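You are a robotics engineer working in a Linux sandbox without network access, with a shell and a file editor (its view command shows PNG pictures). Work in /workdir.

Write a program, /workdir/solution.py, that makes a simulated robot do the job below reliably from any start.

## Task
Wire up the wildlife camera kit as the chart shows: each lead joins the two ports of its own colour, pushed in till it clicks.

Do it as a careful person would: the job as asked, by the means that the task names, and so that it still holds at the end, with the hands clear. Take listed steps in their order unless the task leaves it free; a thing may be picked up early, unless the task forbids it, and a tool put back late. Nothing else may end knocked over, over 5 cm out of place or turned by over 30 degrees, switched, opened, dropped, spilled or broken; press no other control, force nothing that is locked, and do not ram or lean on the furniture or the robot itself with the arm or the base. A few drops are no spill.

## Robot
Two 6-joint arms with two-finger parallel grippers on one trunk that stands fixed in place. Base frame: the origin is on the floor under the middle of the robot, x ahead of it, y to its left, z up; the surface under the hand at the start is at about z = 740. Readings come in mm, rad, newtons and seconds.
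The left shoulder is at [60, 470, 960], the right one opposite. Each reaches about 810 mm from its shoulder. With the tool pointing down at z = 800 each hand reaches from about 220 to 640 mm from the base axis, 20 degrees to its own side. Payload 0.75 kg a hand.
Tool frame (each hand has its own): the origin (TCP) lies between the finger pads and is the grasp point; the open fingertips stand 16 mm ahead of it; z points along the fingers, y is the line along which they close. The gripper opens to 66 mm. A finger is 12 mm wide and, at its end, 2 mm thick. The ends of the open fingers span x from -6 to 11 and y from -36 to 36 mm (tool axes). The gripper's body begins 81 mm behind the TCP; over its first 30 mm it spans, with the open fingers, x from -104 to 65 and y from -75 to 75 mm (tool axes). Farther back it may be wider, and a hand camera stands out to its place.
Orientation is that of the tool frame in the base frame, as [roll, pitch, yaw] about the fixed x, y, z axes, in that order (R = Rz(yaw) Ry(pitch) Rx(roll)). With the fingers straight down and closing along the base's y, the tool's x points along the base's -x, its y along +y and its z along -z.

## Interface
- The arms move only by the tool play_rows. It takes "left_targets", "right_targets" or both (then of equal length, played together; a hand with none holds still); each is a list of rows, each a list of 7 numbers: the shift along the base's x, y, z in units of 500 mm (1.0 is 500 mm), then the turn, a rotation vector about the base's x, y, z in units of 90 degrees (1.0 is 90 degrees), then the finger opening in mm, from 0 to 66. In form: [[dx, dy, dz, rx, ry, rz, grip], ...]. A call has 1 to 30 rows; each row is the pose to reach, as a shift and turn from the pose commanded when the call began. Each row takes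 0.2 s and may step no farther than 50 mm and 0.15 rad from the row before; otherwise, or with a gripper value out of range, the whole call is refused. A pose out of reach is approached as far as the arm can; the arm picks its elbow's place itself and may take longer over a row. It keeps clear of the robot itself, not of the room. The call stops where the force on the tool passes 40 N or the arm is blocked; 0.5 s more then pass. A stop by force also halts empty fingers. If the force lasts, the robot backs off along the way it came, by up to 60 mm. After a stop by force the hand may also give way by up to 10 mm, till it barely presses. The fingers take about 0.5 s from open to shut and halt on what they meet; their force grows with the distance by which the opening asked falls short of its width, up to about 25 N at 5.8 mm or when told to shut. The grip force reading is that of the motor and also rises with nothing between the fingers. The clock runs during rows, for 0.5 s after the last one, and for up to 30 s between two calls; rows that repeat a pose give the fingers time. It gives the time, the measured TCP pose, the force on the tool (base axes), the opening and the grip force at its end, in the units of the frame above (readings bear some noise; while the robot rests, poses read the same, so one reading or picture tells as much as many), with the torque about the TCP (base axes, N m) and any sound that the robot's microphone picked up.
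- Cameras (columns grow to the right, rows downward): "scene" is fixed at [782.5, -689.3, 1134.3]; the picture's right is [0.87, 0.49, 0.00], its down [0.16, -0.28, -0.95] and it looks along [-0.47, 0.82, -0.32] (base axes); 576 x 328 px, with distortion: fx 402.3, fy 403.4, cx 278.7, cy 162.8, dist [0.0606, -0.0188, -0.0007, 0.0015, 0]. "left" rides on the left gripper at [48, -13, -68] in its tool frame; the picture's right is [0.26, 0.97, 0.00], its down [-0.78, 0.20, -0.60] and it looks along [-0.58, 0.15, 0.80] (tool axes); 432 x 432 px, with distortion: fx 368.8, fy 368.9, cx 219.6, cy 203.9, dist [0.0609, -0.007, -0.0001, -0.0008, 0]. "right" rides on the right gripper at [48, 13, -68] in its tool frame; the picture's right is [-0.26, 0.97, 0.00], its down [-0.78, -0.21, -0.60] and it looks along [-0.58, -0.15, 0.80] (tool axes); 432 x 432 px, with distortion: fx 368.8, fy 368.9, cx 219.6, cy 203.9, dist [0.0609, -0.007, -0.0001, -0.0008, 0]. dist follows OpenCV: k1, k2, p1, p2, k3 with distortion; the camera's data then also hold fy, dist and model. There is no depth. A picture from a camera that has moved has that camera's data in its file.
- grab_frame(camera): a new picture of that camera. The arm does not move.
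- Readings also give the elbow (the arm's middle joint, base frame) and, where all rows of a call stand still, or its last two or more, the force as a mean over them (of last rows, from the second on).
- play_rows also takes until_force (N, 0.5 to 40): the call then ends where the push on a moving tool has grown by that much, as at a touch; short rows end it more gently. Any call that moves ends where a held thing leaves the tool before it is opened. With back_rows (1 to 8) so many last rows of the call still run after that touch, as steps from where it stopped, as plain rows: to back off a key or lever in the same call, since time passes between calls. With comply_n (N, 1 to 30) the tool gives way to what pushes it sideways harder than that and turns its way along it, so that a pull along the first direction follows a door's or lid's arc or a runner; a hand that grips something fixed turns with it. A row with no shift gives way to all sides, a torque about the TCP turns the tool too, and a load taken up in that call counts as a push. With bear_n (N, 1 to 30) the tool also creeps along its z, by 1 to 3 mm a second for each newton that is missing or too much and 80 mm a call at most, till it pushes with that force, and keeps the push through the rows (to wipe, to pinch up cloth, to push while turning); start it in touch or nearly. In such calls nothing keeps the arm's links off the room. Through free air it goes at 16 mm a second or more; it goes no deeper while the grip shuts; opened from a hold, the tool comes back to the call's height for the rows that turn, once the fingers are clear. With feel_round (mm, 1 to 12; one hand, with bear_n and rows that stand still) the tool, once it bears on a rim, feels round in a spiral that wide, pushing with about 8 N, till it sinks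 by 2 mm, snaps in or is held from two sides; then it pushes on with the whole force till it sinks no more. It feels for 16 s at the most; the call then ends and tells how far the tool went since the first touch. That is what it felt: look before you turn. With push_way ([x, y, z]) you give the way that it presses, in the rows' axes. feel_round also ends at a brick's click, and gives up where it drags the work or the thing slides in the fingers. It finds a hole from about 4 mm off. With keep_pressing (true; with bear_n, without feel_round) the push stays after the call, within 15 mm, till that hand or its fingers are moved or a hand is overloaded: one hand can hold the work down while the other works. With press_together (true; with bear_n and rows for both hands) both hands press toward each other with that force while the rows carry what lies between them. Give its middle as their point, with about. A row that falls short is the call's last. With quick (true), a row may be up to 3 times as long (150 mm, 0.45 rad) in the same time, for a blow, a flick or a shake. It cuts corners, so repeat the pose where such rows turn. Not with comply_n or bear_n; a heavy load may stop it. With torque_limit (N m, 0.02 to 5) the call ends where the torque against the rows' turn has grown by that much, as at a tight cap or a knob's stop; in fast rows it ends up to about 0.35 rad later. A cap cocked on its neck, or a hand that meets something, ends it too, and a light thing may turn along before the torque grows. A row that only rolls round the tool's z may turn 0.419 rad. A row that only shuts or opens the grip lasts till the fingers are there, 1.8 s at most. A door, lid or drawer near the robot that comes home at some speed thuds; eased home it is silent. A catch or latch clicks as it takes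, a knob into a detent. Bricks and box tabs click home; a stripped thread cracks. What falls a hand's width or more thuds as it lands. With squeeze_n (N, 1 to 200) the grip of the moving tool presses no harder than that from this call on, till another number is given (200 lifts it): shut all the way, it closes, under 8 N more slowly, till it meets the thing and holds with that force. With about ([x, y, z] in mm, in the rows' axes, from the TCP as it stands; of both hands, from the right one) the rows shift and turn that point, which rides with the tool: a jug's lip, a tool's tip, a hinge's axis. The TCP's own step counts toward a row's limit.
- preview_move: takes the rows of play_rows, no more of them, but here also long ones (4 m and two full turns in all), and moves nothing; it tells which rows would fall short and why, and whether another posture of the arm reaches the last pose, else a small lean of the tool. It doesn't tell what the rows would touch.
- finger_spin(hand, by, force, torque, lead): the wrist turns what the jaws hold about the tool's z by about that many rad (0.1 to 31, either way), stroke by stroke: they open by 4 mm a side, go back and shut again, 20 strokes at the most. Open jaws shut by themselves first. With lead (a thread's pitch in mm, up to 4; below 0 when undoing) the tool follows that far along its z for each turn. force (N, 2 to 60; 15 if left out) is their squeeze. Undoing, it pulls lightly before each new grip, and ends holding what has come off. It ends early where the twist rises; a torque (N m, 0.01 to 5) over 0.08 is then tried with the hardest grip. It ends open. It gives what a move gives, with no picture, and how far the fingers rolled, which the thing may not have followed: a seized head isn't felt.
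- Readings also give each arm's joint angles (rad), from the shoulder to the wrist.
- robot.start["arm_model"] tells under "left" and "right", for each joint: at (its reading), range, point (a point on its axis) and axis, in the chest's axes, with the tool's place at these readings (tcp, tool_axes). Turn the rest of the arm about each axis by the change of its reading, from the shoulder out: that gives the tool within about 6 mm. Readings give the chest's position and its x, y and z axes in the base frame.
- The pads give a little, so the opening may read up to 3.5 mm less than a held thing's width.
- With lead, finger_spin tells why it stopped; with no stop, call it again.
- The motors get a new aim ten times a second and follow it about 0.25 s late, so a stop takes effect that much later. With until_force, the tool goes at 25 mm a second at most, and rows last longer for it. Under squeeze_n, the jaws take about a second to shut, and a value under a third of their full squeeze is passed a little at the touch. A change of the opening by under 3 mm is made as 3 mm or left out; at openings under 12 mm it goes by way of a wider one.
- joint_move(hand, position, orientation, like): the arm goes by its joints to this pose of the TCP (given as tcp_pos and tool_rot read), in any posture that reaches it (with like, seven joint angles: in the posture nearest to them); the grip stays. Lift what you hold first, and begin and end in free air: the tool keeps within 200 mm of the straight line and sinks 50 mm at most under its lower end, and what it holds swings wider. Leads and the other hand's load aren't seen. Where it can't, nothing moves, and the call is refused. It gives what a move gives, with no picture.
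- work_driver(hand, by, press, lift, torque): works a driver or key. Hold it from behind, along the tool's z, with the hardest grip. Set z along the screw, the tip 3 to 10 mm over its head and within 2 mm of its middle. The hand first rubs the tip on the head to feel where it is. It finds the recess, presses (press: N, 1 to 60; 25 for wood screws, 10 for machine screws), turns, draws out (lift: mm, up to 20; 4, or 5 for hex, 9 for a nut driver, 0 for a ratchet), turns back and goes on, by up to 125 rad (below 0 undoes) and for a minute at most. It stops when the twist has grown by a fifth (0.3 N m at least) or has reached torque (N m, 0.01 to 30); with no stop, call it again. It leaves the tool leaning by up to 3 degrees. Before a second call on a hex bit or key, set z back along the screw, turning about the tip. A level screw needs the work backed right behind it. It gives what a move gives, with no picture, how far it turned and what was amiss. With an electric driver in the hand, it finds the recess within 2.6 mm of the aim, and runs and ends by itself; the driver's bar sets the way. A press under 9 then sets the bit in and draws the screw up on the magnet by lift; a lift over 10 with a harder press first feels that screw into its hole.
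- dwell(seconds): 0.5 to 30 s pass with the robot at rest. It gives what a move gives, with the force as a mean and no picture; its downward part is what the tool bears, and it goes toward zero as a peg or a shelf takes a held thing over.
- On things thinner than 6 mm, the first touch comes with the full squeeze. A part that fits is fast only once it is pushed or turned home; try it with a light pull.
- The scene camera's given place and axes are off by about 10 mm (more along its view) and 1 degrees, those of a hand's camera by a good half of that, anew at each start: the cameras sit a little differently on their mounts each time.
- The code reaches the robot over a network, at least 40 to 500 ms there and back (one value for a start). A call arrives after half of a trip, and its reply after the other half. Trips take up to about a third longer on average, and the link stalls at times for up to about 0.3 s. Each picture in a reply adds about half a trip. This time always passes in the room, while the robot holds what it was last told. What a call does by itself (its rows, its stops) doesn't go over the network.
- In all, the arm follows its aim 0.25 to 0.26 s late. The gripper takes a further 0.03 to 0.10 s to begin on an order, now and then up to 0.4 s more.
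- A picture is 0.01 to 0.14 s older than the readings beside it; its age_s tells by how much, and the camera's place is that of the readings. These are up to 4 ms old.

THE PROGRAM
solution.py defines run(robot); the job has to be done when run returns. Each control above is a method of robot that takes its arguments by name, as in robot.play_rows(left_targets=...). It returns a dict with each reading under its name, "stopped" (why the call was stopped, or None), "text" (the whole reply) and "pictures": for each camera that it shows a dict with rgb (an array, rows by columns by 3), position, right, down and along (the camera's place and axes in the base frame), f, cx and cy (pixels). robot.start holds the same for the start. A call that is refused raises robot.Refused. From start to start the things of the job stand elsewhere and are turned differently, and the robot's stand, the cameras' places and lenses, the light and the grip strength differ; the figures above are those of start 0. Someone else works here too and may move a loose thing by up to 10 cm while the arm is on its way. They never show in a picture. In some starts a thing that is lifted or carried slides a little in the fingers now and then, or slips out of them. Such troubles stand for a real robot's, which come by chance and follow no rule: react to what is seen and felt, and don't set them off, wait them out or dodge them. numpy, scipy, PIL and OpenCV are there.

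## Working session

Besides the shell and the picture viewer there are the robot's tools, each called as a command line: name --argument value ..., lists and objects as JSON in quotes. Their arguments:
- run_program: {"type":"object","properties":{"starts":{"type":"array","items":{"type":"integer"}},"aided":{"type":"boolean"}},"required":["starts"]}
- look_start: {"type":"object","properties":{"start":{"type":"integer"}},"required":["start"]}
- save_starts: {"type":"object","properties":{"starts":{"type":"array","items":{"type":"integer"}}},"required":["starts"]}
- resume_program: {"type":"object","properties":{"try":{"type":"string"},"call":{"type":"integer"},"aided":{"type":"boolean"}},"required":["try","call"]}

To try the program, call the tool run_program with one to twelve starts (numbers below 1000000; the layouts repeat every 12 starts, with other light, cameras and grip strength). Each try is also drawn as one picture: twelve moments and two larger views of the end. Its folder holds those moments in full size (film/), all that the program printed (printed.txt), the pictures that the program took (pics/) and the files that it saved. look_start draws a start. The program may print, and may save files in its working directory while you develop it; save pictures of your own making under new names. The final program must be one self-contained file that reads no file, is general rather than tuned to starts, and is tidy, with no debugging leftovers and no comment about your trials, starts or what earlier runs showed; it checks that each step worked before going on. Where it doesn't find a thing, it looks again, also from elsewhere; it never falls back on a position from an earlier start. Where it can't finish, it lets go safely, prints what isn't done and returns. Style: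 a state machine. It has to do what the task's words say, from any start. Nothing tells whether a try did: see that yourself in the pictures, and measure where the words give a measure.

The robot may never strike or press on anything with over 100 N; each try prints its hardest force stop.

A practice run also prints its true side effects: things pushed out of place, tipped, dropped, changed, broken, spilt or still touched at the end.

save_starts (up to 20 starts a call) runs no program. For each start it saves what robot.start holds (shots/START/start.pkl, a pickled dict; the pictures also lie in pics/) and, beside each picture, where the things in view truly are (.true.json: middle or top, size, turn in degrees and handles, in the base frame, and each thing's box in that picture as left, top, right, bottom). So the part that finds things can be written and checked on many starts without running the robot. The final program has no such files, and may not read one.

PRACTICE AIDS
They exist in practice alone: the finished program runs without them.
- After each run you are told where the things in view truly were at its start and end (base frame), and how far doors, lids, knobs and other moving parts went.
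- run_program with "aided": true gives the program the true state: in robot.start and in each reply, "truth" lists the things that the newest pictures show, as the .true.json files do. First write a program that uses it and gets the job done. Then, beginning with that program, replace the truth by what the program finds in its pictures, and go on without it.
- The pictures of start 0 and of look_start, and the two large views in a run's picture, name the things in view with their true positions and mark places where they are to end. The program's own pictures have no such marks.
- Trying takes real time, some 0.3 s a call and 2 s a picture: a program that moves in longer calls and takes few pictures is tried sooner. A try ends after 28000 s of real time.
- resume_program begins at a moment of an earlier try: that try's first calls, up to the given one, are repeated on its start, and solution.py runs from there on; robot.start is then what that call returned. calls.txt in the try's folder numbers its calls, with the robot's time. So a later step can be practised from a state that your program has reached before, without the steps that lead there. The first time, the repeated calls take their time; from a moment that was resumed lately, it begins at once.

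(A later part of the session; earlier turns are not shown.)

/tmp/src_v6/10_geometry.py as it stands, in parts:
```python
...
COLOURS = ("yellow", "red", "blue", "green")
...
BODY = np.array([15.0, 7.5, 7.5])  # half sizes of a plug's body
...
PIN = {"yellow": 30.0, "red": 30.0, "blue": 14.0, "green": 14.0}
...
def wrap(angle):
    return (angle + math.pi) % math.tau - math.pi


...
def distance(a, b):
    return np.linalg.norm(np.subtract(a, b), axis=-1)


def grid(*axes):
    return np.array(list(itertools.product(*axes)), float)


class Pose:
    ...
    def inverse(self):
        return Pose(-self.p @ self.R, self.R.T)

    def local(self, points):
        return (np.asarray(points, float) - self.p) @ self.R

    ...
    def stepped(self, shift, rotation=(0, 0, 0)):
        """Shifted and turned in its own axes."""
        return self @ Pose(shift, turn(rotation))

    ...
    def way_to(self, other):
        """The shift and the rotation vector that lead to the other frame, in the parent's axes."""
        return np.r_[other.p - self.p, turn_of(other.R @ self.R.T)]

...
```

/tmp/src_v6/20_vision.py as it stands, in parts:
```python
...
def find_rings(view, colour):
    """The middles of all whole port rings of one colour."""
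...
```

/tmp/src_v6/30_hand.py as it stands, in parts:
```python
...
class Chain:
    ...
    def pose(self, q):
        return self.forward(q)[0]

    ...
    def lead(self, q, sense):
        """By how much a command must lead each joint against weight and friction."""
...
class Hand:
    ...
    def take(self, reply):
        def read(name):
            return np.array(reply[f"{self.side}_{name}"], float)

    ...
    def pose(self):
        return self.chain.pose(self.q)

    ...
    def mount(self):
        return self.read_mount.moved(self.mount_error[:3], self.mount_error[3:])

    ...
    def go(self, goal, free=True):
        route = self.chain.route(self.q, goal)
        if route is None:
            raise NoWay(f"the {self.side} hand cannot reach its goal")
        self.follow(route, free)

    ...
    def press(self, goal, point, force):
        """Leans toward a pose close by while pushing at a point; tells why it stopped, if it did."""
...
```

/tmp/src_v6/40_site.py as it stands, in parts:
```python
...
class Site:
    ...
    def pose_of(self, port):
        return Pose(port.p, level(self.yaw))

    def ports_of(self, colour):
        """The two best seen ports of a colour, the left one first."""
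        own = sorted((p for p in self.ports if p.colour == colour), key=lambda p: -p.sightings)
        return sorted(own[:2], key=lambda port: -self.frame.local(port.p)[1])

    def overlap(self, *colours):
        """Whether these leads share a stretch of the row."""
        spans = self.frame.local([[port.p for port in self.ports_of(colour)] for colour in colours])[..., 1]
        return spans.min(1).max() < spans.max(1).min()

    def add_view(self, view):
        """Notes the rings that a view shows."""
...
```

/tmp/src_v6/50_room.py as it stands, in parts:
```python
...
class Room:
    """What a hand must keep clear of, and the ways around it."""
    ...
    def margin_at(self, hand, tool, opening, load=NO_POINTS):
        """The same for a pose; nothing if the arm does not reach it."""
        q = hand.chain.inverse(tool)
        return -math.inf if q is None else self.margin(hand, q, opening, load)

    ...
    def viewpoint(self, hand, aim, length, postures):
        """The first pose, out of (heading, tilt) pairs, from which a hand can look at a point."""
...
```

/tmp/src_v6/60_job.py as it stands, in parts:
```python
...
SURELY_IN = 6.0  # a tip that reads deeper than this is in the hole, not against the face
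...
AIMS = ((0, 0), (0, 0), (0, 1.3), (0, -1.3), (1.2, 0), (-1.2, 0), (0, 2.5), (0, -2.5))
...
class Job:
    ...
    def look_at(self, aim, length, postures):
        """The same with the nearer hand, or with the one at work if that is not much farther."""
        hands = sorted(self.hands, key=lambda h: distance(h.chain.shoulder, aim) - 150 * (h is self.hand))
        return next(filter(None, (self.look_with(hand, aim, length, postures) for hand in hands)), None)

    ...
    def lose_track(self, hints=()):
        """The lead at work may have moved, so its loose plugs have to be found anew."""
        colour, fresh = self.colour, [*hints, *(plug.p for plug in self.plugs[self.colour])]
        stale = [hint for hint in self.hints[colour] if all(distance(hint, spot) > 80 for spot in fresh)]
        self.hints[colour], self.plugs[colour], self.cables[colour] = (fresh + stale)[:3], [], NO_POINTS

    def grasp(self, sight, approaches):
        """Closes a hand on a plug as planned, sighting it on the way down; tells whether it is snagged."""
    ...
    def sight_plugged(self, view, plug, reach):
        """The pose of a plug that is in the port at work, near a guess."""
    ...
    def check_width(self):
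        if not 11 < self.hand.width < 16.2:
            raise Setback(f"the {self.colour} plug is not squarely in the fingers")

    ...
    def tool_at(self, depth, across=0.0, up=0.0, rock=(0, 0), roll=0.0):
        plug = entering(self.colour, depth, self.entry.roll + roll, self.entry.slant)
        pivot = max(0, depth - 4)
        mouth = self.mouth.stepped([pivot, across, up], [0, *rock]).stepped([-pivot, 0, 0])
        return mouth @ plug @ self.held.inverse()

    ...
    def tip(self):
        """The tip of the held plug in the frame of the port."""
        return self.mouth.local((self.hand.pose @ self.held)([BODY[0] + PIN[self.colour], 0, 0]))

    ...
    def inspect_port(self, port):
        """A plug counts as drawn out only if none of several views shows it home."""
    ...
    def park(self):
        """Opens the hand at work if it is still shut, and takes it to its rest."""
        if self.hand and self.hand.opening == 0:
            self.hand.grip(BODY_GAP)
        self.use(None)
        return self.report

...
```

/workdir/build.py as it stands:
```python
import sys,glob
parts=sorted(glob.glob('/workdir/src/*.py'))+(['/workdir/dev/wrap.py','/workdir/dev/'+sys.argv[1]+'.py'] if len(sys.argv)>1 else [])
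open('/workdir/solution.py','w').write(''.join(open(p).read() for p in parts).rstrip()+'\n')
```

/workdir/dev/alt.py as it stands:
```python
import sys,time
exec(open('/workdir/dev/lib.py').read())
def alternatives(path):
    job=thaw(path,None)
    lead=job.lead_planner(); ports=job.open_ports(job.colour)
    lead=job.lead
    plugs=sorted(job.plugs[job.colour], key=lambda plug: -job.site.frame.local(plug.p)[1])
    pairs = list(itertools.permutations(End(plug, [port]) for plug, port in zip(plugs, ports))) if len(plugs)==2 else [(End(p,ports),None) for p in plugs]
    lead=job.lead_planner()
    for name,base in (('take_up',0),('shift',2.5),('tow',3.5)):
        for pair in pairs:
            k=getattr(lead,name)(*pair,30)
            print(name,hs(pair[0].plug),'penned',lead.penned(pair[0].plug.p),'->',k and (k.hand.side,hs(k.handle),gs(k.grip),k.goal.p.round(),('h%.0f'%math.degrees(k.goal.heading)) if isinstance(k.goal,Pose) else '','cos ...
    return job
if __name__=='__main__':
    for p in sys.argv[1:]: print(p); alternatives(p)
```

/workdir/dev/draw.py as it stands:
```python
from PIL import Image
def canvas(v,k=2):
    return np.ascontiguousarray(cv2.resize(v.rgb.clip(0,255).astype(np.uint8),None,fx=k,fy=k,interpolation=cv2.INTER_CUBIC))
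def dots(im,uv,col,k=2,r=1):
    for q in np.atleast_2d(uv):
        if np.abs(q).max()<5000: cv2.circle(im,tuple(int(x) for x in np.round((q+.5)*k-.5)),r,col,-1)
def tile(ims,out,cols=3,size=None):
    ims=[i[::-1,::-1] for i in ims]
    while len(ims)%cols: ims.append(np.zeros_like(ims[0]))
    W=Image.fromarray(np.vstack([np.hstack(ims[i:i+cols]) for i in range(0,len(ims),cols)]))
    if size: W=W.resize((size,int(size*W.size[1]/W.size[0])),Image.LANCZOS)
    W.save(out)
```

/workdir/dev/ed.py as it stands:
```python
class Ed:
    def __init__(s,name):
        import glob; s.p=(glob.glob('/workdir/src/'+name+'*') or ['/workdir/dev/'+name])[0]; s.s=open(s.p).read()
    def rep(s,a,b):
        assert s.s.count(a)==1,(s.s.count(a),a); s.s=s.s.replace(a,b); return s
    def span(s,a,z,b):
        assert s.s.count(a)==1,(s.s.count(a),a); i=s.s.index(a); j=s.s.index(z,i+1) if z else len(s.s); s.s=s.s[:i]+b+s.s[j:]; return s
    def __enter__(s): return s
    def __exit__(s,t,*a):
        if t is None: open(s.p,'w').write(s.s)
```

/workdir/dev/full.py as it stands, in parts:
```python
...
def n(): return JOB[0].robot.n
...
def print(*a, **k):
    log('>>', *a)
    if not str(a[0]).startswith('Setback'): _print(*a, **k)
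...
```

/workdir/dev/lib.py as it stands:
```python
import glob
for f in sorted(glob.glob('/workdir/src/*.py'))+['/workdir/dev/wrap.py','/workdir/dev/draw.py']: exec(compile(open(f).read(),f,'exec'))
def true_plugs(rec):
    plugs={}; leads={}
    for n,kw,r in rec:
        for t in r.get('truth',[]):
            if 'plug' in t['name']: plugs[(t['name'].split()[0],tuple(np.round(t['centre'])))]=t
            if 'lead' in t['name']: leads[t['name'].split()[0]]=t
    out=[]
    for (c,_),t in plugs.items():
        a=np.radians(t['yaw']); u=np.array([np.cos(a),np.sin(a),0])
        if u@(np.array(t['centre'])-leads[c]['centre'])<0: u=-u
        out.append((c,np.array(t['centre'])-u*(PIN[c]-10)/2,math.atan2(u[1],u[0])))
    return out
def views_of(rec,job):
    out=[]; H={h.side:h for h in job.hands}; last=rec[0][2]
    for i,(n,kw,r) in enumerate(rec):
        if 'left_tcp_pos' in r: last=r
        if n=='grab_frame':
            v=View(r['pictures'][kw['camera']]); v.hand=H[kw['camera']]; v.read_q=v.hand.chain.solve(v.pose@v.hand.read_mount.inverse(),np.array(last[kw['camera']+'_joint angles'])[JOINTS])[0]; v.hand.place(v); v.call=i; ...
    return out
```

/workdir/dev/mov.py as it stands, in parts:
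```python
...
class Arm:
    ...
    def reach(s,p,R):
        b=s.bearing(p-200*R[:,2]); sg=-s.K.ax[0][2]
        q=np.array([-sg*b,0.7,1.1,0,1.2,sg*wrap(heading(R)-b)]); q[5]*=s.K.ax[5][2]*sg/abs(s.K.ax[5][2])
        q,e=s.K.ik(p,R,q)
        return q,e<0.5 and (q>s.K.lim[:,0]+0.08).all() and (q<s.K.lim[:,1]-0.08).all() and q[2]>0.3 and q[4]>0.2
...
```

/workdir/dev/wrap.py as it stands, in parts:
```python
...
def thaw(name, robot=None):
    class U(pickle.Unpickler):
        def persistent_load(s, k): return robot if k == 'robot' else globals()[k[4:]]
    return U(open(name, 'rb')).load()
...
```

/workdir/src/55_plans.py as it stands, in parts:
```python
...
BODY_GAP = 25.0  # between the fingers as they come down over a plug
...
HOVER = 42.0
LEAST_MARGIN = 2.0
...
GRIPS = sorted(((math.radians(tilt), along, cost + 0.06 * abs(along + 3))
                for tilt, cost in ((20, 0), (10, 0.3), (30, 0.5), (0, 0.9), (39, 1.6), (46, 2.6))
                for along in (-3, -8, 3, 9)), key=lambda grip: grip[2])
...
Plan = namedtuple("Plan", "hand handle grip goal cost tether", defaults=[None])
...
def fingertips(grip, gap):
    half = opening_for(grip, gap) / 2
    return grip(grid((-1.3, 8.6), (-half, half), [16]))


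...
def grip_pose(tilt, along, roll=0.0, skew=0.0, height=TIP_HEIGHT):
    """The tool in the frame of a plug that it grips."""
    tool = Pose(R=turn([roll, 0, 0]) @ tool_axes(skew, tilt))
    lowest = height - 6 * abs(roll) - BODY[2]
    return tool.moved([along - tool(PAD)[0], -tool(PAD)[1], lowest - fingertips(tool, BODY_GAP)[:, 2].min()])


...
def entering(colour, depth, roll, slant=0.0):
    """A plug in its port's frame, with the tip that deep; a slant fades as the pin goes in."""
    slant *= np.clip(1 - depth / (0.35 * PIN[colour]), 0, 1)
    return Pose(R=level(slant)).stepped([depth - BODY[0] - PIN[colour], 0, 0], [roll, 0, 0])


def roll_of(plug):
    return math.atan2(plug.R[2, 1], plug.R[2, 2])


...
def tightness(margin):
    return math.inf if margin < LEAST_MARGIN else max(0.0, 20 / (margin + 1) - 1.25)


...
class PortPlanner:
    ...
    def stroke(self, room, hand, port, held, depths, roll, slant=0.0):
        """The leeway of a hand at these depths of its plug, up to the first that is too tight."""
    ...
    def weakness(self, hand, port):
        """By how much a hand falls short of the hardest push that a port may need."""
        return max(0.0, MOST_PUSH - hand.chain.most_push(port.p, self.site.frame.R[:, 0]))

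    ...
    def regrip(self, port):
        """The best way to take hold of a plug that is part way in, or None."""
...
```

View /tmp/a.png

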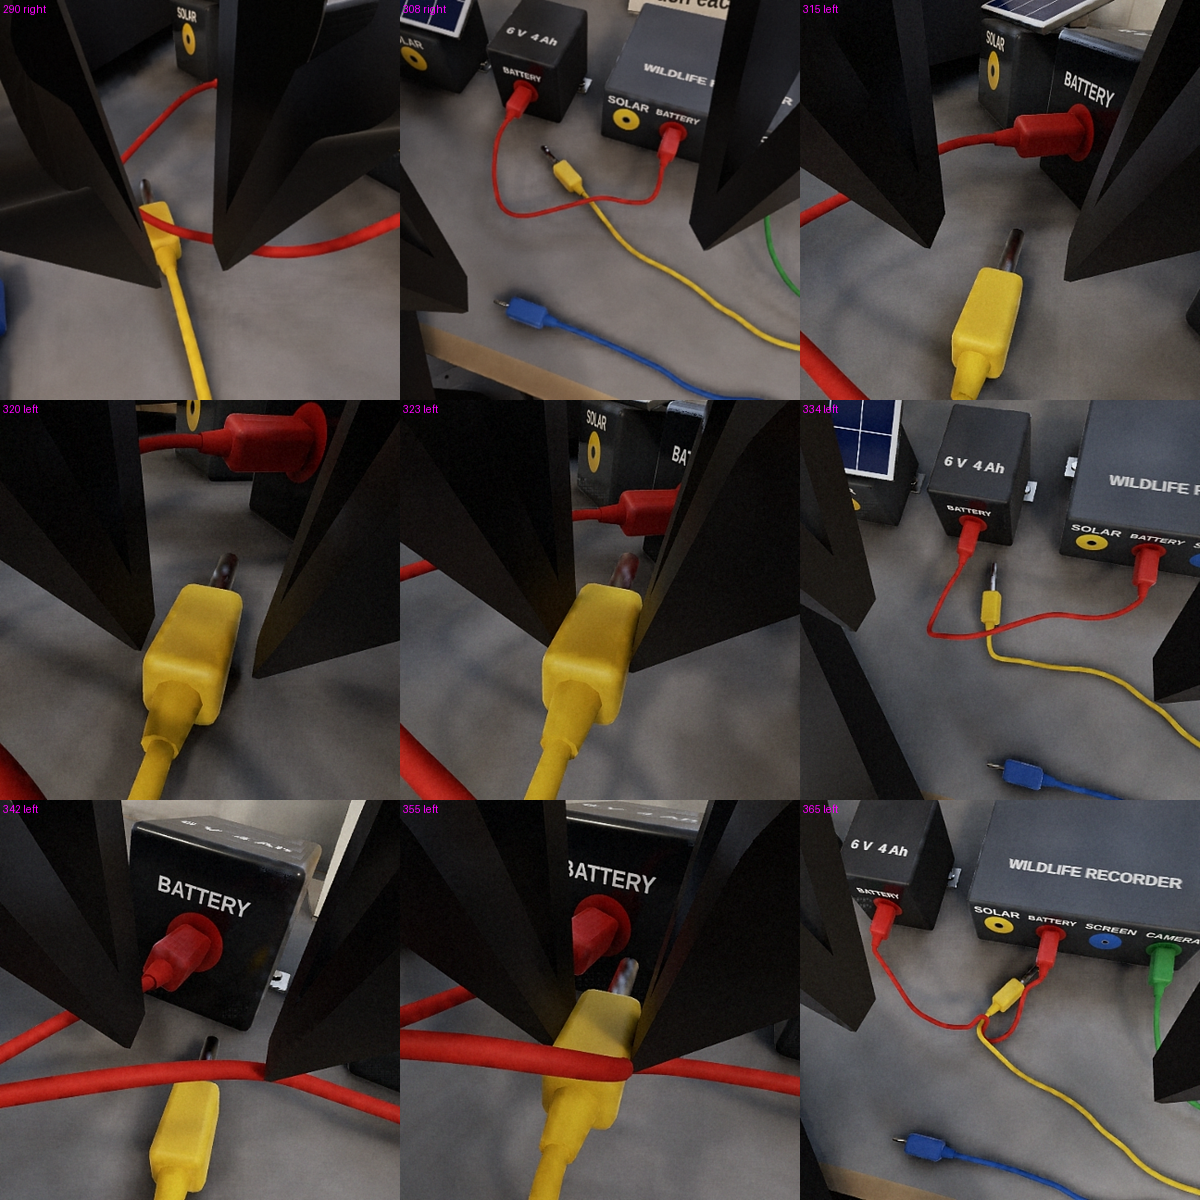

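```bash
cd /workdir
python3 dev/alt.py runs/046_start48/job_272_take_up.pkl runs/046_start51/job_173_take_up.pkl runs/046_start49/job_287_tow.pkl 2>&1 | cut -c1-200; grep -n "def find_rings" -A22 src/20_vision.py; grep -n "def is_snagged" -A16 src/20_vision.py;  grep -n "def track_plug" -A22 src/20_vision.py; head -30 src/10_geometry.py
```

```text
runs/046_start48/job_272_take_up.pkl
take_up [238.3 112.1 747.8]h132 penned False -> ('left', '[238.3 112.1 747.8]h132', 't0 r16 s-0 a-3', array([236., 308., 776.]), '', 'cost 6.8')
take_up [ 513.2 -194.1  748.1]h-48 penned False -> ('right', '[ 513.2 -194.1  748.1]h-48', 't30 r-16 s-0 a-3', array([400., 144., 776.]), '', 'cost 16.4')
shift [238.3 112.1 747.8]h132 penned False -> ('right', '[238.3 112.1 747.8]h132', 't30 r0 s-0 a-2', array([307., 150., 748.]), 'h91', 'cost 7.1')
shift [ 513.2 -194.1  748.1]h-48 penned False -> ('right', '[ 513.2 -194.1  748.1]h-48', 't15 r0 s-0 a4', array([ 615., -235.,  748.]), 'h-43', 'cost 8.0')
tow [238.3 112.1 747.8]h132 penned False -> ('right', '[267.6  80.6 742.5]h130', 't15 r0 s-0 a-1', array([312., 106., 742.]), 'h94', 'cost 8.2')
tow [ 513.2 -194.1  748.1]h-48 penned False -> ('right', '[ 454.9 -131.2  742.5]h-41', 't0 r0 s-0 a1', array([ 602., -298.,  742.]), 'h130', 'cost 19.6')
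runs/046_start51/job_173_take_up.pkl
take_up [534.6  58.2 748.3]h44 penned True -> ('left', '[534.6  58.2 748.3]h44', 't20 r-16 s-0 a-8', array([ 403., -140.,  776.]), '', 'cost 23.5')
take_up [ 238.6 -225.8  748.1]h-135 penned False -> ('right', '[ 238.6 -225.8  748.1]h-135', 't20 r8 s-0 a-8', array([ 237., -309.,  776.]), '', 'cost 14.1')
shift [534.6  58.2 748.3]h44 penned True -> ('left', '[534.6  58.2 748.3]h44', 't0 r-20 s-0 a-2', array([588., 215., 748.]), 'h52', 'cost 15.1')
shift [ 238.6 -225.8  748.1]h-135 penned False -> ('right', '[ 238.6 -225.8  748.1]h-135', 't-15 r-0 s180 a-2', array([ 259., -198.,  748.]), 'h-106', 'cost 15.2')
tow [534.6  58.2 748.3]h44 penned True -> ('left', '[503.6  25.3 742.5]h38', 't-30 r0 s45 a3', array([520., 184., 742.]), 'h56', 'cost 17.2')
tow [ 238.6 -225.8  748.1]h-135 penned False -> ('right', '[ 285.5 -179.9  742.5]h-134', 't0 r-0 s180 a-1', array([ 289., -129.,  742.]), 'h-111', 'cost 16.5')
runs/046_start49/job_287_tow.pkl
take_up [305.8  73.1 747.4]h124 penned False -> ('left', '[305.8  73.1 747.4]h124', 't20 r0 s-14 a3', array([240., 307., 776.]), '', 'cost 11.7')
take_up [ 586.2 -222.1  748.2]h-41 penned False -> ('right', '[ 586.2 -222.1  748.2]h-41', 't30 r0 s-0 a-8', array([404., 142., 776.]), '', 'cost 17.4')
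shift [305.8  73.1 747.4]h124 penned False -> ('left', '[305.8  73.1 747.4]h124', 't0 r-0 s180 a-2', array([336., 123., 748.]), 'h96', 'cost 6.5')
shift [ 586.2 -222.1  748.2]h-41 penned False -> ('right', '[ 586.2 -222.1  748.2]h-41', 't15 r0 s-0 a-2', array([ 644., -262.,  748.]), 'h-15', 'cost 7.9')
tow [305.8  73.1 747.4]h124 penned False -> ('right', '[332.2  38.5 742.5]h123', 't15 r0 s-0 a-1', array([341.,  79., 742.]), 'h99', 'cost 5.2')
tow [ 586.2 -222.1  748.2]h-41 penned False -> ('right', '[ 554.6 -191.9  742.5]h-41', 't15 r-0 s135 a1', array([ 575., -231.,  742.]), 'h-49', 'cost 16.1')
210:def find_rings(view, colour):
211-    """The middles of all whole port rings of one colour."""
212-    mask, strength, middles = view.mask(colour).astype(np.uint8), view.strength(colour), []
213-    for contour in cv2.findContours(mask, cv2.RETR_EXTERNAL, cv2.CHAIN_APPROX_NONE)[0]:
214-        if len(contour) < 24 or not view.shows(contour[:, 0], 2).all():
215-            continue
216-        centre, sizes, _ = cv2.fitEllipse(contour)
217-        minor, major = sorted(size + 1 for size in sizes)
218-        area = cv2.contourArea(contour) + 0.55 * len(contour)
219-        middle = view.at_height(centre, PORT_Z)
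220-        if (minor < 0.3 * major or abs(area / (math.pi * minor * major / 4) - 1) > 0.08
221-                or not 0.75 < major / 2 / view.scale(middle) / RING_RADIUS < 1.3):
222-            continue
223-        around = grid(*[np.linspace(-1, 1, 7)] * 2) * minor
224-        hole, ring = (sample(strength, centre + share * around) for share in (0.08, 0.28))
225-        if hole.min() < 0.8 * np.median(ring):
226-            middles.append(middle)
227-    return middles
228-
229-
230-def ridges(view, mask):
231-    """The middles of the patches and stripes in a mask, taken to lie on the table, and their radii."""
232-    depth = cv2.distanceTransform(mask.astype(np.uint8), cv2.DIST_L2, 5)
351:def is_snagged(view, colour, plug):
352-    """Whether another lead shows on the pin of a plug or on the front of its body."""
353-    front = view.shadow(plug(grid((8, BODY[0] + PIN[colour]), (-6, 6), (2, 8))))
354-    return (front * view.others(colour)).sum() > 5 * view.scale(plug.p) ** 2
355-
356-
357-def finger_shadows(view, opening):
358-    """What each finger hides in a view of its own hand, the one nearer to the camera first."""
359-    half = opening / 2
360-    finger = np.concatenate([grid((-2, 9), (half - 0.3, half + 2), [16.5]),
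361-                             grid((-24, 20), (half + 5, half + 27), [-45])])
362-    near = math.copysign(1, view.hand.mount.p[1])
363-    return [view.shadow(view.tool(finger * [1, sign, 1])) for sign in (near, -near)]
364-
365-
366-def ring_shadow(view, port):
367-    """Where the ring of a port lies in a view: there a plug has no outline."""
320:def track_plug(view, colour, guess, hidden, sigmas, shifts=NO_POINTS, turns=NO_POINTS):
321-    """The fit of a plug near a guess, or None. It is also sought at these shifts and turns."""
322-    patches, strength, scale, best = view.patches(colour), view.strength(colour), view.scale(guess.p), None
323-    hidden = hidden + cv2.dilate(view.others(colour), np.ones((7, 7)))
324-    turned = [guess.stepped([0, 0, 0], rotation) for rotation in [np.zeros(3), *turns] if len(shifts)]
325-    starts = [best_shift(view, patches, plug_outline, pose, shifts, 1.5 * scale, hidden) for pose in turned]
326-    starts[1:] = sorted(starts[1:], key=lambda pair: -pair[0])[:2]
327-    for start in [start for _, start in starts] + [guess]:
328-        fit = fit_outline(view, strength, plug_outline, guess, sigmas,
329-                          (max(3, 2.5 * scale), max(3, 1.5 * scale), 3, 3), hidden, start)
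330-        if fit and len(fit.edges.points) >= 10 and fit.share > 0.55:
331-            best = better(best, fit, 0.04)
332-        if best and best.share > 0.92:
333-            break
334-    return best
335-
336-
337-def better(fit, rival, lead):
338-    """The first fit, unless the rival's outline matches better by this lead."""
339-    return rival if rival and (not fit or rival.share > fit.share + lead) else fit
340-
341-
342-def track_ring(view, colour, guess, sigma, hidden):
"""Wires up the wildlife camera kit: each lead is plugged into the two ports of its own colour.

Lengths are in mm and angles in rad. A plug's frame has its origin in the middle of the body and
x along the pin; a port's frame has its origin in the hole's mouth, x into the hole and z up.
"""
import contextlib
import copy
import functools
import itertools
import math
from collections import Counter, namedtuple

import cv2
import numpy as np
from scipy.spatial.transform import Rotation

SIDES = ("left", "right")
COLOURS = ("yellow", "red", "blue", "green")

# The kit.
TABLE_Z = 740.0
PORT_Z = TABLE_Z + 36.0
RING_RADIUS = 13.0
BODY = np.array([15.0, 7.5, 7.5])  # half sizes of a plug's body
BODY_ROUNDING = 3.0
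LYING_Z = TABLE_Z + BODY[2]
CABLE_Z = TABLE_Z + 2.5
PIN = {"yellow": 30.0, "red": 30.0, "blue": 14.0, "green": 14.0}
SPAN = {"yellow": 410.0, "red": 310.0, "blue": 310.0, "green": 410.0}  # from body to body
```

```bash
cd /workdir && grep -c "def penned" src/55_plans.py && python3 - <<'E'
import sys; sys.path.insert(0,'dev')
from ed import Ed
with Ed('30') as e:
    e.rep('''        self.take(reply)
        self.aim = aim
        if reply["stopped"]:
            # The robot then holds the pose that it has got to, against the weight of the arm.
            self.aim = self.chain.pose(self.read_q + 0.8 * self.chain.lead(self.q, 0))
            self.in_step = False
        return reply["stopped"]
''','''        self.take(reply)
        self.aim = aim
        stopped = reply["stopped"] or ("a row fell short" if "out of reach" in reply["text"] else None)
        if stopped:
            # The robot then holds the pose that it has got to, against the weight of the arm.
            self.aim = self.chain.pose(self.read_q + 0.8 * self.chain.lead(self.q, 0))
            self.in_step = False
        return stopped
''')
with Ed('40') as e:
    e.span('''    def overlap(self, *colours):''','''    def add_view(self, view):''','')
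with Ed('55') as e:
    e.rep('''def cheapest(plans):''','''def repeats(failures, hand, tool):
    """How many plans that did not work out had this hand near this pose."""
    ways = [(plan.handle @ plan.grip).way_to(tool) for plan in failures if plan.hand is hand]
    return sum(np.linalg.norm(way / np.repeat([25, 0.22], 3)) < 1 for way in ways)


def cheapest(plans):''')
    e.rep('''tightness(min(margins[:3])) + 4)''','''tightness(min(margins[:3])) + 5)''')
    e.span('''    def regrip(self, port):''','''class LeadPlanner:''','''    def regrip(self, port, failures):
        """The best way to take hold of a plug that is part way in, or None."""
        room, pin, plans = Room(self.site, port), PIN[port.colour], []
        depth = port.plug([BODY[0] + pin, 0, 0])[0]
        depths = np.linspace(min(depth, pin), pin, 5)
        # The plug is square, and the fingers turn it a little about its pin as they shut.
        rolls = [(roll_of(port.plug) + quarter + twist, 4 * abs(twist))
                 for quarter, twist in np.radians(grid((0, 90, -90), (0, 15, -15)))]
        for (roll, extra), (tilt, along, cost), hand in itertools.product(rolls, GRIPS, self.hands):
            if abs(roll) > 1:
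                continue
            plug = self.site.pose_of(port) @ entering(port.colour, depth, roll)
            grip = grip_pose(tilt, along, height=0.0)
            cost += abs(roll) + extra + self.grasp_cost(hand, plug, grip, room=room)
            if cost < math.inf:
                margins = self.stroke(room, hand, port, grip.inverse(), depths, roll)
                clear = [margin for margin in margins if margin >= LEAST_MARGIN]
                if len(clear) > 1:
                    cost += tightness(min(clear)) + 6 * (len(depths) - len(clear)) + self.weakness(hand, port)
                    cost += 2.5 * repeats(failures, hand, plug @ grip)
                    plans.append(Plan(hand, plug, grip, port, cost))
        return cheapest(plans)


''')
    e.rep('''                      for a, b in map(self.site.ports_of, COLOURS)
                      if a.plug and b.plug and not self.site.overlap(a.colour, colour)]
''','''                      for a, b in map(self.site.ports_of, COLOURS) if a.plug and b.plug]
''')
    e.span('''    def penned(self, spot):''','''        tips = handle(fingertips(grip, gap))''','''    def penned(self, spot, port):
        """Whether a spot lies in the loop of a finished lead, and the port to go to, if any, does not.

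        Lifted out of there, the lead would hook round the other one.
        """
        def within(point, middle, half):
            return np.sum(np.abs(middle.local(point)[:2] / half) ** 2.5) < 1

        return any(within(spot, *loop) and not (port and within(port.p, *loop)) for loop in self.loops)

    def grasp_cost(self, hand, handle, grip, gap=BODY_GAP, port=None):
        """Counts in whether the like has failed, and other leads round the handle or under the fingers."""
        cost, tool = self.planner.grasp_cost(hand, handle, grip, gap), handle @ grip
        if cost == math.inf:
            return cost
        cost += 5.0 * self.penned(handle.p, port) + 1.5 * repeats(self.failures, hand, tool)
''')
    e.rep('''                    cost += self.grasp_cost(hand, end.plug, grip)
''','''                    cost += self.grasp_cost(hand, end.plug, grip, port=port)
''')
with Ed('60') as e:
    e.rep('''            tool = next((near for near in approaches(plug, grip, tool)
                         if self.room.margin_at(hand, near, opening) > 0), None)
            if tool is None:
                raise''','''            tool = max(approaches(plug, grip, tool),
                       key=lambda near: min(LEAST_MARGIN + 1, self.room.margin_at(hand, near, opening)))
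            if self.room.margin_at(hand, tool, opening) < 0:
                raise''')
    e.rep('''self.plan = self.planner.regrip(port)''','''self.plan = self.planner.regrip(port, self.failures)''')
    e.rep('''            self.grasp(self.sight_plugged, lambda plug, grip, _: [plug @ grip])
''','''            self.grasp(self.sight_plugged, approaches_to_plugged)
''')
    e.span('''            for force in (1, 2.5, 4, 6, 8):''','''            if aim in AIMS[1::3]:''','''            force = 1.0
            while force < 9 and self.tip[0] < SURELY_IN and distance(self.tip[1:], aim) < 3.5:
                depth = self.tip[0]
                hand.press(self.tool_at(depth + 2, *aim), self.mouth.p, force * axis)
                force += 1.75 * (self.tip[0] < depth + 1.5)
            self.check_width()
            depth, across, up = self.tip
            if depth < SURELY_IN:
                hand.go(self.tool_at(-6, across, up), free=False)
            # A pin that does not come back is in the hole as well.
            if self.tip[0] > 0:
                self.mouth = self.mouth.stepped([0, across, up])
                return self.push
''')
    e.rep('''        if self.port and self.port.plug and self.port not in self.doubted:
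''','''        if self.port and (self.port.plug or self.mouth) and self.port not in self.doubted:
''')
    e.rep('''            port = self.doubted.pop()
            if port.plug:
                self.colour, self.port = port.colour, port
                self.inspect_port(port)
                sound &= port.clicked
''','''            self.port = port = self.doubted.pop()
            self.colour, was_home = port.colour, port.clicked
            self.inspect_port(port)
            sound &= port.clicked or not (was_home or port.plug)
''')
    e.span('''    def inspect_port(self, port):''','''    def park(self):''','''    def inspect_port(self, port):
        """A plug counts as drawn out only if none of several views shows it home."""
        mouth, pin, depths = self.site.pose_of(port), PIN[port.colour], []
        guess = mouth @ (port.plug or entering(port.colour, pin / 2, 0.0))
        for swing in (0.5, -0.5, 0.0):
            postures = [(self.site.yaw + s, tilt) for tilt in (-0.1, 0.15, 0.4) for s in (swing, 0, -swing)]
            postures += [(self.site.yaw + s, swing / 3 - 0.2) for s in (0.8, -0.8, 1.1, -1.1)]
            view = self.look_at(mouth([-15, 0, 0]), 190, postures)
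            if view and any(distance(middle, port.p) < 12 for middle in find_rings(view, port.colour)):
                if port.plug:
                    self.lose_track([port.p])
                port.plug, port.clicked, port.bottomed = None, False, False
                return
            seen = view and self.sight_plugged(view, guess, max(pin, 21))
            if seen:
                plug = mouth.inverse() @ seen
                depths.append((plug([BODY[0] + pin, 0, 0])[0], roll_of(plug)))
                if max(depths)[0] > pin - 3:
                    break
        if depths:
            depth, roll = max(depths)
            port.clicked &= depth > pin - 4.5
            port.plug = entering(port.colour, pin if port.clicked else depth, roll)

''')
with Ed('55') as e:
    e.rep('''def hover_pose(tool, height=HOVER):''','''def approaches_to_plugged(plug, grip, aimed):
    """Tool poses for a grip on a plug that can turn in its port, the nearest to that aimed at first."""
    tools = [plug.stepped([0, 0, 0], [roll, 0, 0]) @ grip for roll in np.arange(-3, 4) / 10]
    return sorted(tools, key=lambda tool: np.linalg.norm(aimed.way_to(tool)[3:]))


def hover_pose(tool, height=HOVER):''')
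E
sed -i 's/lead.penned(pair\[0\].plug.p)/lead.penned(pair[0].plug.p,pair[0].ports[0])/' dev/alt.py
awk 'length>110 {print FILENAME": "FNR}' src/*.py
python3 dev/alt.py runs/046_start48/job_272_take_up.pkl runs/046_start51/job_173_take_up.pkl runs/046_start49/job_287_tow.pkl runs/046_start49/job_310_take_up.pkl 2>&1 | cut -c1-200
```

```text
1
runs/046_start48/job_272_take_up.pkl
take_up [238.3 112.1 747.8]h132 penned False -> ('left', '[238.3 112.1 747.8]h132', 't0 r16 s-0 a-3', array([236., 308., 776.]), '', 'cost 6.8')
take_up [ 513.2 -194.1  748.1]h-48 penned False -> ('right', '[ 513.2 -194.1  748.1]h-48', 't30 r-16 s-0 a-3', array([400., 144., 776.]), '', 'cost 16.4')
shift [238.3 112.1 747.8]h132 penned False -> ('right', '[238.3 112.1 747.8]h132', 't30 r0 s-0 a-2', array([362.,  56., 748.]), 'h91', 'cost 9.3')
shift [ 513.2 -194.1  748.1]h-48 penned False -> ('right', '[ 513.2 -194.1  748.1]h-48', 't15 r0 s-0 a4', array([ 615., -235.,  748.]), 'h-43', 'cost 8.0')
tow [238.3 112.1 747.8]h132 penned False -> ('right', '[267.6  80.6 742.5]h130', 't15 r0 s-0 a-1', array([368.,  12., 742.]), 'h95', 'cost 10.7')
tow [ 513.2 -194.1  748.1]h-48 penned False -> ('right', '[ 454.9 -131.2  742.5]h-41', 't0 r0 s-0 a1', array([ 602., -298.,  742.]), 'h130', 'cost 20.6')
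runs/046_start51/job_173_take_up.pkl
take_up [534.6  58.2 748.3]h44 penned True -> ('left', '[534.6  58.2 748.3]h44', 't20 r-16 s-0 a-8', array([ 403., -140.,  776.]), '', 'cost 24.5')
take_up [ 238.6 -225.8  748.1]h-135 penned False -> ('right', '[ 238.6 -225.8  748.1]h-135', 't20 r8 s-0 a-8', array([ 237., -309.,  776.]), '', 'cost 14.1')
shift [534.6  58.2 748.3]h44 penned True -> ('left', '[534.6  58.2 748.3]h44', 't0 r-20 s-0 a-2', array([588., 215., 748.]), 'h52', 'cost 16.1')
shift [ 238.6 -225.8  748.1]h-135 penned False -> ('right', '[ 238.6 -225.8  748.1]h-135', 't-15 r-0 s180 a-2', array([ 259., -198.,  748.]), 'h-106', 'cost 15.2')
tow [534.6  58.2 748.3]h44 penned True -> ('left', '[503.6  25.3 742.5]h38', 't-30 r0 s45 a3', array([520., 184., 742.]), 'h56', 'cost 18.2')
tow [ 238.6 -225.8  748.1]h-135 penned False -> ('right', '[ 285.5 -179.9  742.5]h-134', 't0 r-0 s180 a-1', array([ 289., -129.,  742.]), 'h-111', 'cost 16.5')
runs/046_start49/job_287_tow.pkl
take_up [305.8  73.1 747.4]h124 penned True -> ('left', '[305.8  73.1 747.4]h124', 't20 r0 s-14 a3', array([240., 307., 776.]), '', 'cost 16.7')
take_up [ 586.2 -222.1  748.2]h-41 penned False -> ('right', '[ 586.2 -222.1  748.2]h-41', 't30 r0 s-0 a-8', array([404., 142., 776.]), '', 'cost 17.4')
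shift [305.8  73.1 747.4]h124 penned True -> ('right', '[305.8  73.1 747.4]h124', 't15 r0 s-0 a-2', array([328.,  16., 748.]), 'h97', 'cost 12.6')
shift [ 586.2 -222.1  748.2]h-41 penned False -> ('right', '[ 586.2 -222.1  748.2]h-41', 't15 r0 s-0 a-2', array([ 644., -262.,  748.]), 'h-15', 'cost 7.9')
tow [305.8  73.1 747.4]h124 penned True -> ('right', '[332.2  38.5 742.5]h123', 't0 r0 s-0 a1', array([333., -28., 742.]), 'h102', 'cost 6.3')
tow [ 586.2 -222.1  748.2]h-41 penned False -> ('right', '[ 554.6 -191.9  742.5]h-41', 't15 r-0 s135 a1', array([ 575., -231.,  742.]), 'h-49', 'cost 17.1')
runs/046_start49/job_310_take_up.pkl
take_up [332.6 124.1 747.8]h102 penned True -> ('left', '[332.6 124.1 747.8]h102', 't20 r0 s-0 a3', array([240., 307., 776.]), '', 'cost 7.2')
take_up [ 558.9 -203.2  748.6]h-48 penned False -> ('right', '[ 558.9 -203.2  748.6]h-48', 't30 r0 s-0 a3', array([404., 142., 776.]), '', 'cost 20.6')
shift [332.6 124.1 747.8]h102 penned True -> ('left', '[332.6 124.1 747.8]h102', 't0 r0 s-0 a-2', array([278.,  66., 748.]), 'h84', 'cost 11.7')
shift [ 558.9 -203.2  748.6]h-48 penned False -> ('right', '[ 558.9 -203.2  748.6]h-48', 't0 r0 s-0 a-2', array([ 605., -300.,  748.]), 'h-57', 'cost 10.0')
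tow [332.6 124.1 747.8]h102 penned True -> ('right', '[353.6  31.4 742.5]h110', 't0 r0 s-0 a1', array([358., -52., 742.]), 'h98', 'cost 9.9')
tow [ 558.9 -203.2  748.6]h-48 penned False -> None
```

```bash
cd /workdir && python3 - <<'E'
import sys; sys.path.insert(0,'dev')
from ed import Ed
with Ed('55') as e:
    e.rep("cost += 5.0 * self.penned(handle.p, port)","cost += 8.5 * self.penned(handle.p, port)")
    e.rep('''        found = []
        for cost, handle, grip, *rest in options:
            if cost >= (found[2][0] if len(found) > 2 else min(limit, 9)):
                break
            cost += self.grasp_cost(hand, handle, grip, gap)
            if cost < min(limit, 9):
''','''        found, limit = [], min(limit, 14)
        for cost, handle, grip, *rest in options:
            if cost >= (found[2][0] if len(found) > 2 else limit):
                break
            cost += self.grasp_cost(hand, handle, grip, gap)
            if cost < limit:
''')
E
cat > dev/q49.py <<'E'
exec(open('/workdir/dev/lib.py').read())
for run in sorted(glob.glob('/workdir/runs/04[56]_*')):
    job=thaw(run+'/job.pkl',None); job.room=Room(job.site); out=[]
    for port in job.site.row:
        mouth=job.site.pose_of(port); n=[]
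        for swing in (0.5,-0.5,0.0):
            postures = [(job.site.yaw + s, tilt) for tilt in (-0.1, 0.15, 0.4) for s in (swing, 0, -swing)]
            postures += [(job.site.yaw + s, swing / 3 - 0.2) for s in (0.8, -0.8, 1.1, -1.1)]
            t=next(filter(None,(job.room.viewpoint(h,mouth([-15,0,0]),190,postures) for h in sorted(job.hands,key=lambda h:distance(h.chain.shoulder,port.p)))),None)
            n.append(t and round(wrap(t.heading-job.site.yaw),1))
        if None in n or any(abs(x)>0.6 for x in n): out.append((port.colour,port.p.round(),n))
    print(run[-12:],out)
E
python3 dev/q49.py; ls runs/046_start51 | grep "job_[12]"; ls runs/046_start48 | grep "job_3[01]"
```

```text
/045_start52 []
/045_start53 []
/045_start55 [('yellow', array([238., 301., 776.]), [np.float64(0.5), np.float64(0.5), np.float64(0.8)]), ('blue', array([465.,  72., 776.]), [np.float64(-0.5), np.float64(-0.5), np.float64(-1.1)])]
/045_start56 [('red', array([469.,  75., 776.]), [np.float64(-0.5), np.float64(-0.5), np.float64(0.8)])]
/045_start58 [('yellow', array([233., 303., 776.]), [np.float64(0.8), np.float64(0.8), np.float64(0.8)]), ('blue', array([460.,  71., 776.]), [np.float64(-0.5), np.float64(-0.5), np.float64(-0.8)])]
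/045_start59 []
/046_start48 [('yellow', array([236., 308., 776.]), [np.float64(0.8), np.float64(0.8), np.float64(0.8)]), ('blue', array([465.,  79., 776.]), [np.float64(-0.5), np.float64(-0.5), np.float64(0.8)])]
/046_start49 [('blue', array([469.,  77., 776.]), [np.float64(-0.5), np.float64(-0.5), np.float64(-1.1)])]
/046_start50 [('yellow', array([238., 374., 776.]), [np.float64(0.5), np.float64(0.5), np.float64(0.8)]), ('green', array([498., 112., 776.]), [np.float64(-0.5), np.float64(-0.5), np.float64(-0.8)])]
/046_start51 [('red', array([467., -74., 776.]), [np.float64(0.5), np.float64(0.5), np.float64(0.8)]), ('green', array([ 237., -309.,  776.]), [None, None, None])]
/046_start54 []
/046_start57 []
/046_start58 [('yellow', array([235., 301., 776.]), [np.float64(0.8), np.float64(0.8), np.float64(0.8)]), ('blue', array([460.,  71., 776.]), [np.float64(-0.5), np.float64(-0.5), np.float64(-0.8)])]
job_101_enter.pkl
job_127_choose.pkl
job_129_take_up.pkl
job_139_carry.pkl
job_144_enter.pkl
job_167_choose.pkl
job_173_take_up.pkl
job_183_carry.pkl
job_189_enter.pkl
job_204_recover.pkl
job_209_choose.pkl
job_227_tow.pkl
job_234_recover.pkl
job_237_choose.pkl
job_259_tow.pkl
job_280_choose.pkl
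job_311_choose.pkl
job_311_regrip.pkl
```

```bash
cd /workdir && cat > dev/q50.py <<'E'
exec(open('/workdir/dev/lib.py').read())
for run,col,k in (('046_start51','green',1),('046_start48','yellow',0)):
    job=thaw('/workdir/runs/'+run+'/job.pkl',None); job.room=Room(job.site)
    port=job.site.ports_of(col)[k]; mouth=job.site.pose_of(port); print(run,port.p)
    for L in (190,260):
      for h in job.hands:
        print(L,h.side)
        for tilt in (-0.5,-0.35,-0.2,-0.05,0.15,0.4):
            row=[]
            for s in (-1.5,-1.1,-0.8,-0.5,0,0.5,0.8,1.1,1.5):
                t=job.room.viewpoint(h,mouth([-15,0,0]),L,[(job.site.yaw+s,tilt)])
                row.append('%5d,%4d'%tuple(mouth.local(t(h.mount.p))[:2]) if t else '     .    ')
            if any(',' in r for r in row): print('  %.2f'%tilt,' '.join(row))
E
python3 dev/q50.py
```

```text
046_start51 [ 237.3 -308.8  776. ]
190 left
190 right
  0.15      .       -48, 131      .          .          .          .          .          .          .    
260 left
260 right
  -0.50    22,  36     5,  48      .          .          .       -63,  19   -67,   4   -66, -11   -57, -30
  -0.35    20,  73   -11,  81   -35,  79   -58,  69   -86,  40   -96,   1   -93, -22   -83, -45   -60, -68
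  -0.20      .       -27, 113   -60, 104   -89,  86  -122,  40  -128, -16  -118, -48   -99, -77   -62,-104
  -0.05      .       -43, 143   -84, 129  -119, 102  -155,  40      .          .          .          .    
  0.15      .       -61, 179  -112, 157  -154, 121      .          .          .          .          .    
  0.40      .       -79, 214  -139, 186      .          .          .          .          .          .    
046_start48 [236.3 307.6 776. ]
190 left
  -0.50      .       -51,   6   -51,  -4      .          .          .          .         1, -32      .    
  -0.35      .          .          .          .          .          .       -28, -56   -11, -57      .    
  -0.20      .          .          .          .          .          .       -46, -75   -23, -81      .    
  -0.05      .          .          .          .          .          .       -63, -92   -34,-103      .    
  0.15      .          .          .          .          .          .       -84,-114      .          .    
190 right
260 left
  -0.50   -57,  26   -64,   8   -64,  -6   -60, -21      .          .          .         7, -45    23, -32
  -0.35   -60,  64   -81,  41   -91,  20   -93,  -3   -82, -40   -55, -68   -33, -76    -9, -78    20, -70
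  -0.20   -62, 100   -98,  74  -116,  46  -125,  14  -118, -40   -86, -85   -58,-102   -26,-111      .    
  -0.05      .          .          .          .      -152, -40  -116,-101   -82,-127   -41,-141      .    
  0.15      .          .          .          .          .      -151,-120  -110,-156   -59,-177      .    
  0.40      .          .          .          .          .          .      -138,-184   -77,-213      .    
260 right
```

```bash
cd /workdir && python3 - <<'E'
import sys; sys.path.insert(0,'dev')
from ed import Ed
with Ed('60') as e:
    e.rep('''            postures += [(self.site.yaw + s, swing / 3 - 0.2) for s in (0.8, -0.8, 1.1, -1.1)]
            view = self.look_at(mouth([-15, 0, 0]), 190, postures)
''','''            view = self.look_at(aim, 190, postures) or self.look_at(aim, 260, postures)
''')
    e.rep('''        guess = mouth @ (port.plug or entering(port.colour, pin / 2, 0.0))
''','''        aim, guess = mouth([-15, 0, 0]), mouth @ (port.plug or entering(port.colour, pin / 2, 0.0))
''')
E
cat > dev/RESUME <<'E'
/workdir/runs/046_start48/job_311_choose.pkl 110
/workdir/runs/046_start51/job_189_enter.pkl 70
/workdir/runs/046_start51/job_204_recover.pkl 70
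E
python3 build.py full; sed -n '310,314p' runs/046_start48/calls.txt; sed -n '188,192p;203,207p' runs/046_start51/calls.txt; head -3 runs/046_start51/calls.txt; cat dev/wrap.py | head -70
```

```text
310 549.4 s play_rows
311 550.8 s play_rows
312 552.7 s play_rows
313 553.0 s grab_frame
314 554.5 s play_rows
188 312.2 s play_rows
189 312.3 s grab_frame
190 313.4 s play_rows
191 314.4 s play_rows
192 314.5 s grab_frame
203 325.2 s grab_frame
204 326.9 s play_rows
205 328.1 s play_rows
206 330.7 s play_rows
207 331.7 s play_rows
1 1.3 s joint_move
2 1.6 s grab_frame
3 3.0 s joint_move
# ---- development wrapper
import pickle, time, traceback, sys
np.set_printoptions(suppress=True, precision=1, linewidth=200)
LOG = []
def log(*a):
    LOG.append(' '.join(str(x) for x in a))
class Recorder:
    def __init__(s, robot):
        s.r = robot; s.start = robot.start; s.Refused = robot.Refused; s.rec = [('start', {}, dict(robot.start))]; s.truth = robot.start.get('truth'); s.n = 0; s.t = 0
    def __getattr__(s, name):
        f = getattr(s.r, name)
        def call(**kw):
            rep = f(**kw); s.n += 1; s.rec.append((name, kw, dict(rep))); s.last = rep; s.t = rep.get('time_s', s.t)
            if rep.get('truth'): s.truth = rep['truth']
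            if name != 'preview_move':
                extra = [l for l in rep['text'].split('\n') if l and not l.startswith(('time_s', 'left_', 'right_', 'chest', 'left joints', 'right joints', 'taken', 'stops so far'))]
                if extra and name != 'grab_frame': log(f'  !![{s.n} {name}]', ' | '.join(extra)[:420])
            return rep
        return call
    def save(s): pickle.dump(s.rec, open('rec.pkl', 'wb'))
def report(job):
    site = job.site
    log('yaw %.2f' % math.degrees(site.yaw), ' '.join(f"{p.colour[0]}{p.p}x{p.sightings}" for p in sorted(site.ports, key=lambda p: -site.frame.local(p.p)[1])))
    for h in job.hands: log(h.side, 'off', h.offsets * 1e3, 'mnt', h.mount_error[:3], h.mount_error[3:] * 1e3, 'bloom %.2f' % h.bloom, 'slack', np.sqrt(np.mean([v.slack ** 2 for v in site.views if v.hand is h], 0)) * [1, 1, 1, 1e3, 1e3, 1e3])
def freeze(job, name):
    class P(pickle.Pickler):
        def persistent_id(s, o):
            if isinstance(o, Recorder): return 'robot'
            if isinstance(o, type) and globals().get(o.__name__) is o and o.__module__ == __name__: return 'cls:' + o.__name__
    with open(name, 'wb') as f: P(f).dump(job)
def thaw(name, robot=None):
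    class U(pickle.Unpickler):
        def persistent_load(s, k): return robot if k == 'robot' else globals()[k[4:]]
    return U(open(name, 'rb')).load()
View.__getstate__ = lambda s: {k: v for k, v in s.__dict__.items() if k not in ('rgb', 'hsv')}
def ps(p): return 'None' if p is None else f'{p.p}r{np.degrees(turn_of(p.R))}'
def hs(p): return 'None' if p is None else f'{p.p}h{math.degrees(p.heading):.0f}'
def gs(g):
    roll = math.atan2(g.R[2, 1] * np.sign(g.R[1, 1]), abs(g.R[1, 1])); R = turn([-roll, 0, 0]) @ g.R
    return 't%.0f r%.0f s%.0f a%.0f' % (-math.degrees(math.asin(R[2, 0])), math.degrees(roll), math.degrees(heading_of(R)), g(PAD)[0])
def hook(cls, name, after, before=None):
    f = getattr(cls, name)
    @functools.wraps(f)
    def g(s, *a, **k):
        if before: before(s, *a, **k)
        r = f(s, *a, **k)
        if after: after(s, r, *a, **k)
        return r
    setattr(cls, name, g)
def run(robot):
    robot = Recorder(robot); t = time.time()
    try: experiment(robot)
    except Exception: traceback.print_exc(file=sys.stdout, limit=-4)
    robot.save(); print('calls', robot.n, 'sim %.0f real %.0f s' % (robot.t, time.time() - t), 'cpu %.0f' % time.process_time())
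    open('log.txt', 'w').write('\n'.join(LOG) + '\n')
```

resume_program --try "046_start48" --call 311 --aided true

```text
start 48: the program ran to its end; ended at 720 s after 114 calls; force stops 1, the hardest at 40 N; side effects: none; picture: runs/047_start48/film.png
truly, at the start (base frame, mm): blue lead middle [337.0, -89.0, 744.0]; blue plug middle [224.0, 20.0, 747.0], turned -47.0 degrees; blue plug middle [450.0, -197.0, 747.0], turned -44.0 degrees; yellow lead middle [371.0, -44.0, 743.0]; yellow plug middle [228.0, 116.0, 747.0], turned -55.0 degrees; yellow plug middle [515.0, -204.0, 747.0], turned -48.0 degrees; red lead middle [365.0, 113.0, 744.0]; red plug middle [258.0, 239.0, 747.0], turned -53.0 degrees; red plug middle [474.0, -10.0, 747.0], turned -56.0 degrees; green lead middle [497.0, 3.0, 743.0]; green plug middle [363.0, 161.0, 747.0], turned -58.0 degrees; green plug middle [638.0, -149.0, 747.0], turned -50.0 degrees; wiring chart middle [641.0, 300.0, 873.0], turned -34.0 degrees
truly, at the end (base frame, mm): blue lead middle [425.0, -75.0, 755.0]; blue plug middle [282.0, -22.0, 747.0], turned 64.0 degrees; blue plug middle [564.0, -45.0, 776.0], turned -55.0 degrees; yellow lead middle [245.0, 140.0, 758.0]; yellow plug middle [230.0, 300.0, 776.0], turned 135.0 degrees; yellow plug middle [392.0, 136.0, 776.0], turned 123.0 degrees; red lead middle [311.0, 96.0, 765.0]; red plug middle [318.0, 212.0, 776.0], turned -45.0 degrees; red plug middle [426.0, 105.0, 776.0], turned -45.0 degrees; green lead middle [506.0, -119.0, 759.0]; green plug middle [484.0, 33.0, 776.0], turned 83.0 degrees; green plug middle [651.0, -133.0, 776.0], turned 54.0 degrees; wiring chart middle [641.0, 300.0, 873.0], turned -34.0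 degrees
watchdog
setbacks 0
calls 425 sim 720 real 215 s cpu 14
```

resume_program --try "046_start51" --call 189 --aided true

```text
start 51: the program ran to its end; ended at 432 s after 78 calls; force stops 0; side effects: none; picture: runs/048_start51/film.png
truly, at the start (base frame, mm): blue lead middle [309.0, 36.0, 744.0]; blue plug middle [424.0, 142.0, 747.0], turned -141.0 degrees; yellow lead middle [465.0, 12.0, 744.0]; yellow plug middle [596.0, 182.0, 747.0], turned -134.0 degrees; yellow plug middle [337.0, -160.0, 748.0], turned -129.0 degrees; red lead middle [332.0, -45.0, 744.0]; red plug middle [456.0, 64.0, 747.0], turned -137.0 degrees; green lead middle [382.0, -88.0, 743.0]; green plug middle [529.0, 55.0, 747.0], turned -139.0 degrees; green plug middle [231.0, -227.0, 747.0], turned -138.0 degrees
truly, at the end (base frame, mm): blue lead middle [309.0, 36.0, 744.0]; blue plug middle [424.0, 142.0, 747.0], turned 153.0 degrees; yellow lead middle [499.0, 114.0, 757.0]; yellow plug middle [654.0, 124.0, 776.0], turned 101.0 degrees; yellow plug middle [491.0, -40.0, 776.0], turned 46.0 degrees; red lead middle [332.0, -45.0, 744.0]; red plug middle [456.0, 64.0, 747.0], turned -137.0 degrees; green lead middle [294.0, -220.0, 761.0]; green plug middle [437.0, -85.0, 747.0], turned -48.0 degrees; green plug middle [221.0, -298.0, 776.0], turned 45.0 degrees; wiring chart middle [608.0, -397.0, 873.0], turned -141.0 degrees
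watchdog
setbacks 2
calls 267 sim 432 real 155 s cpu 23
```

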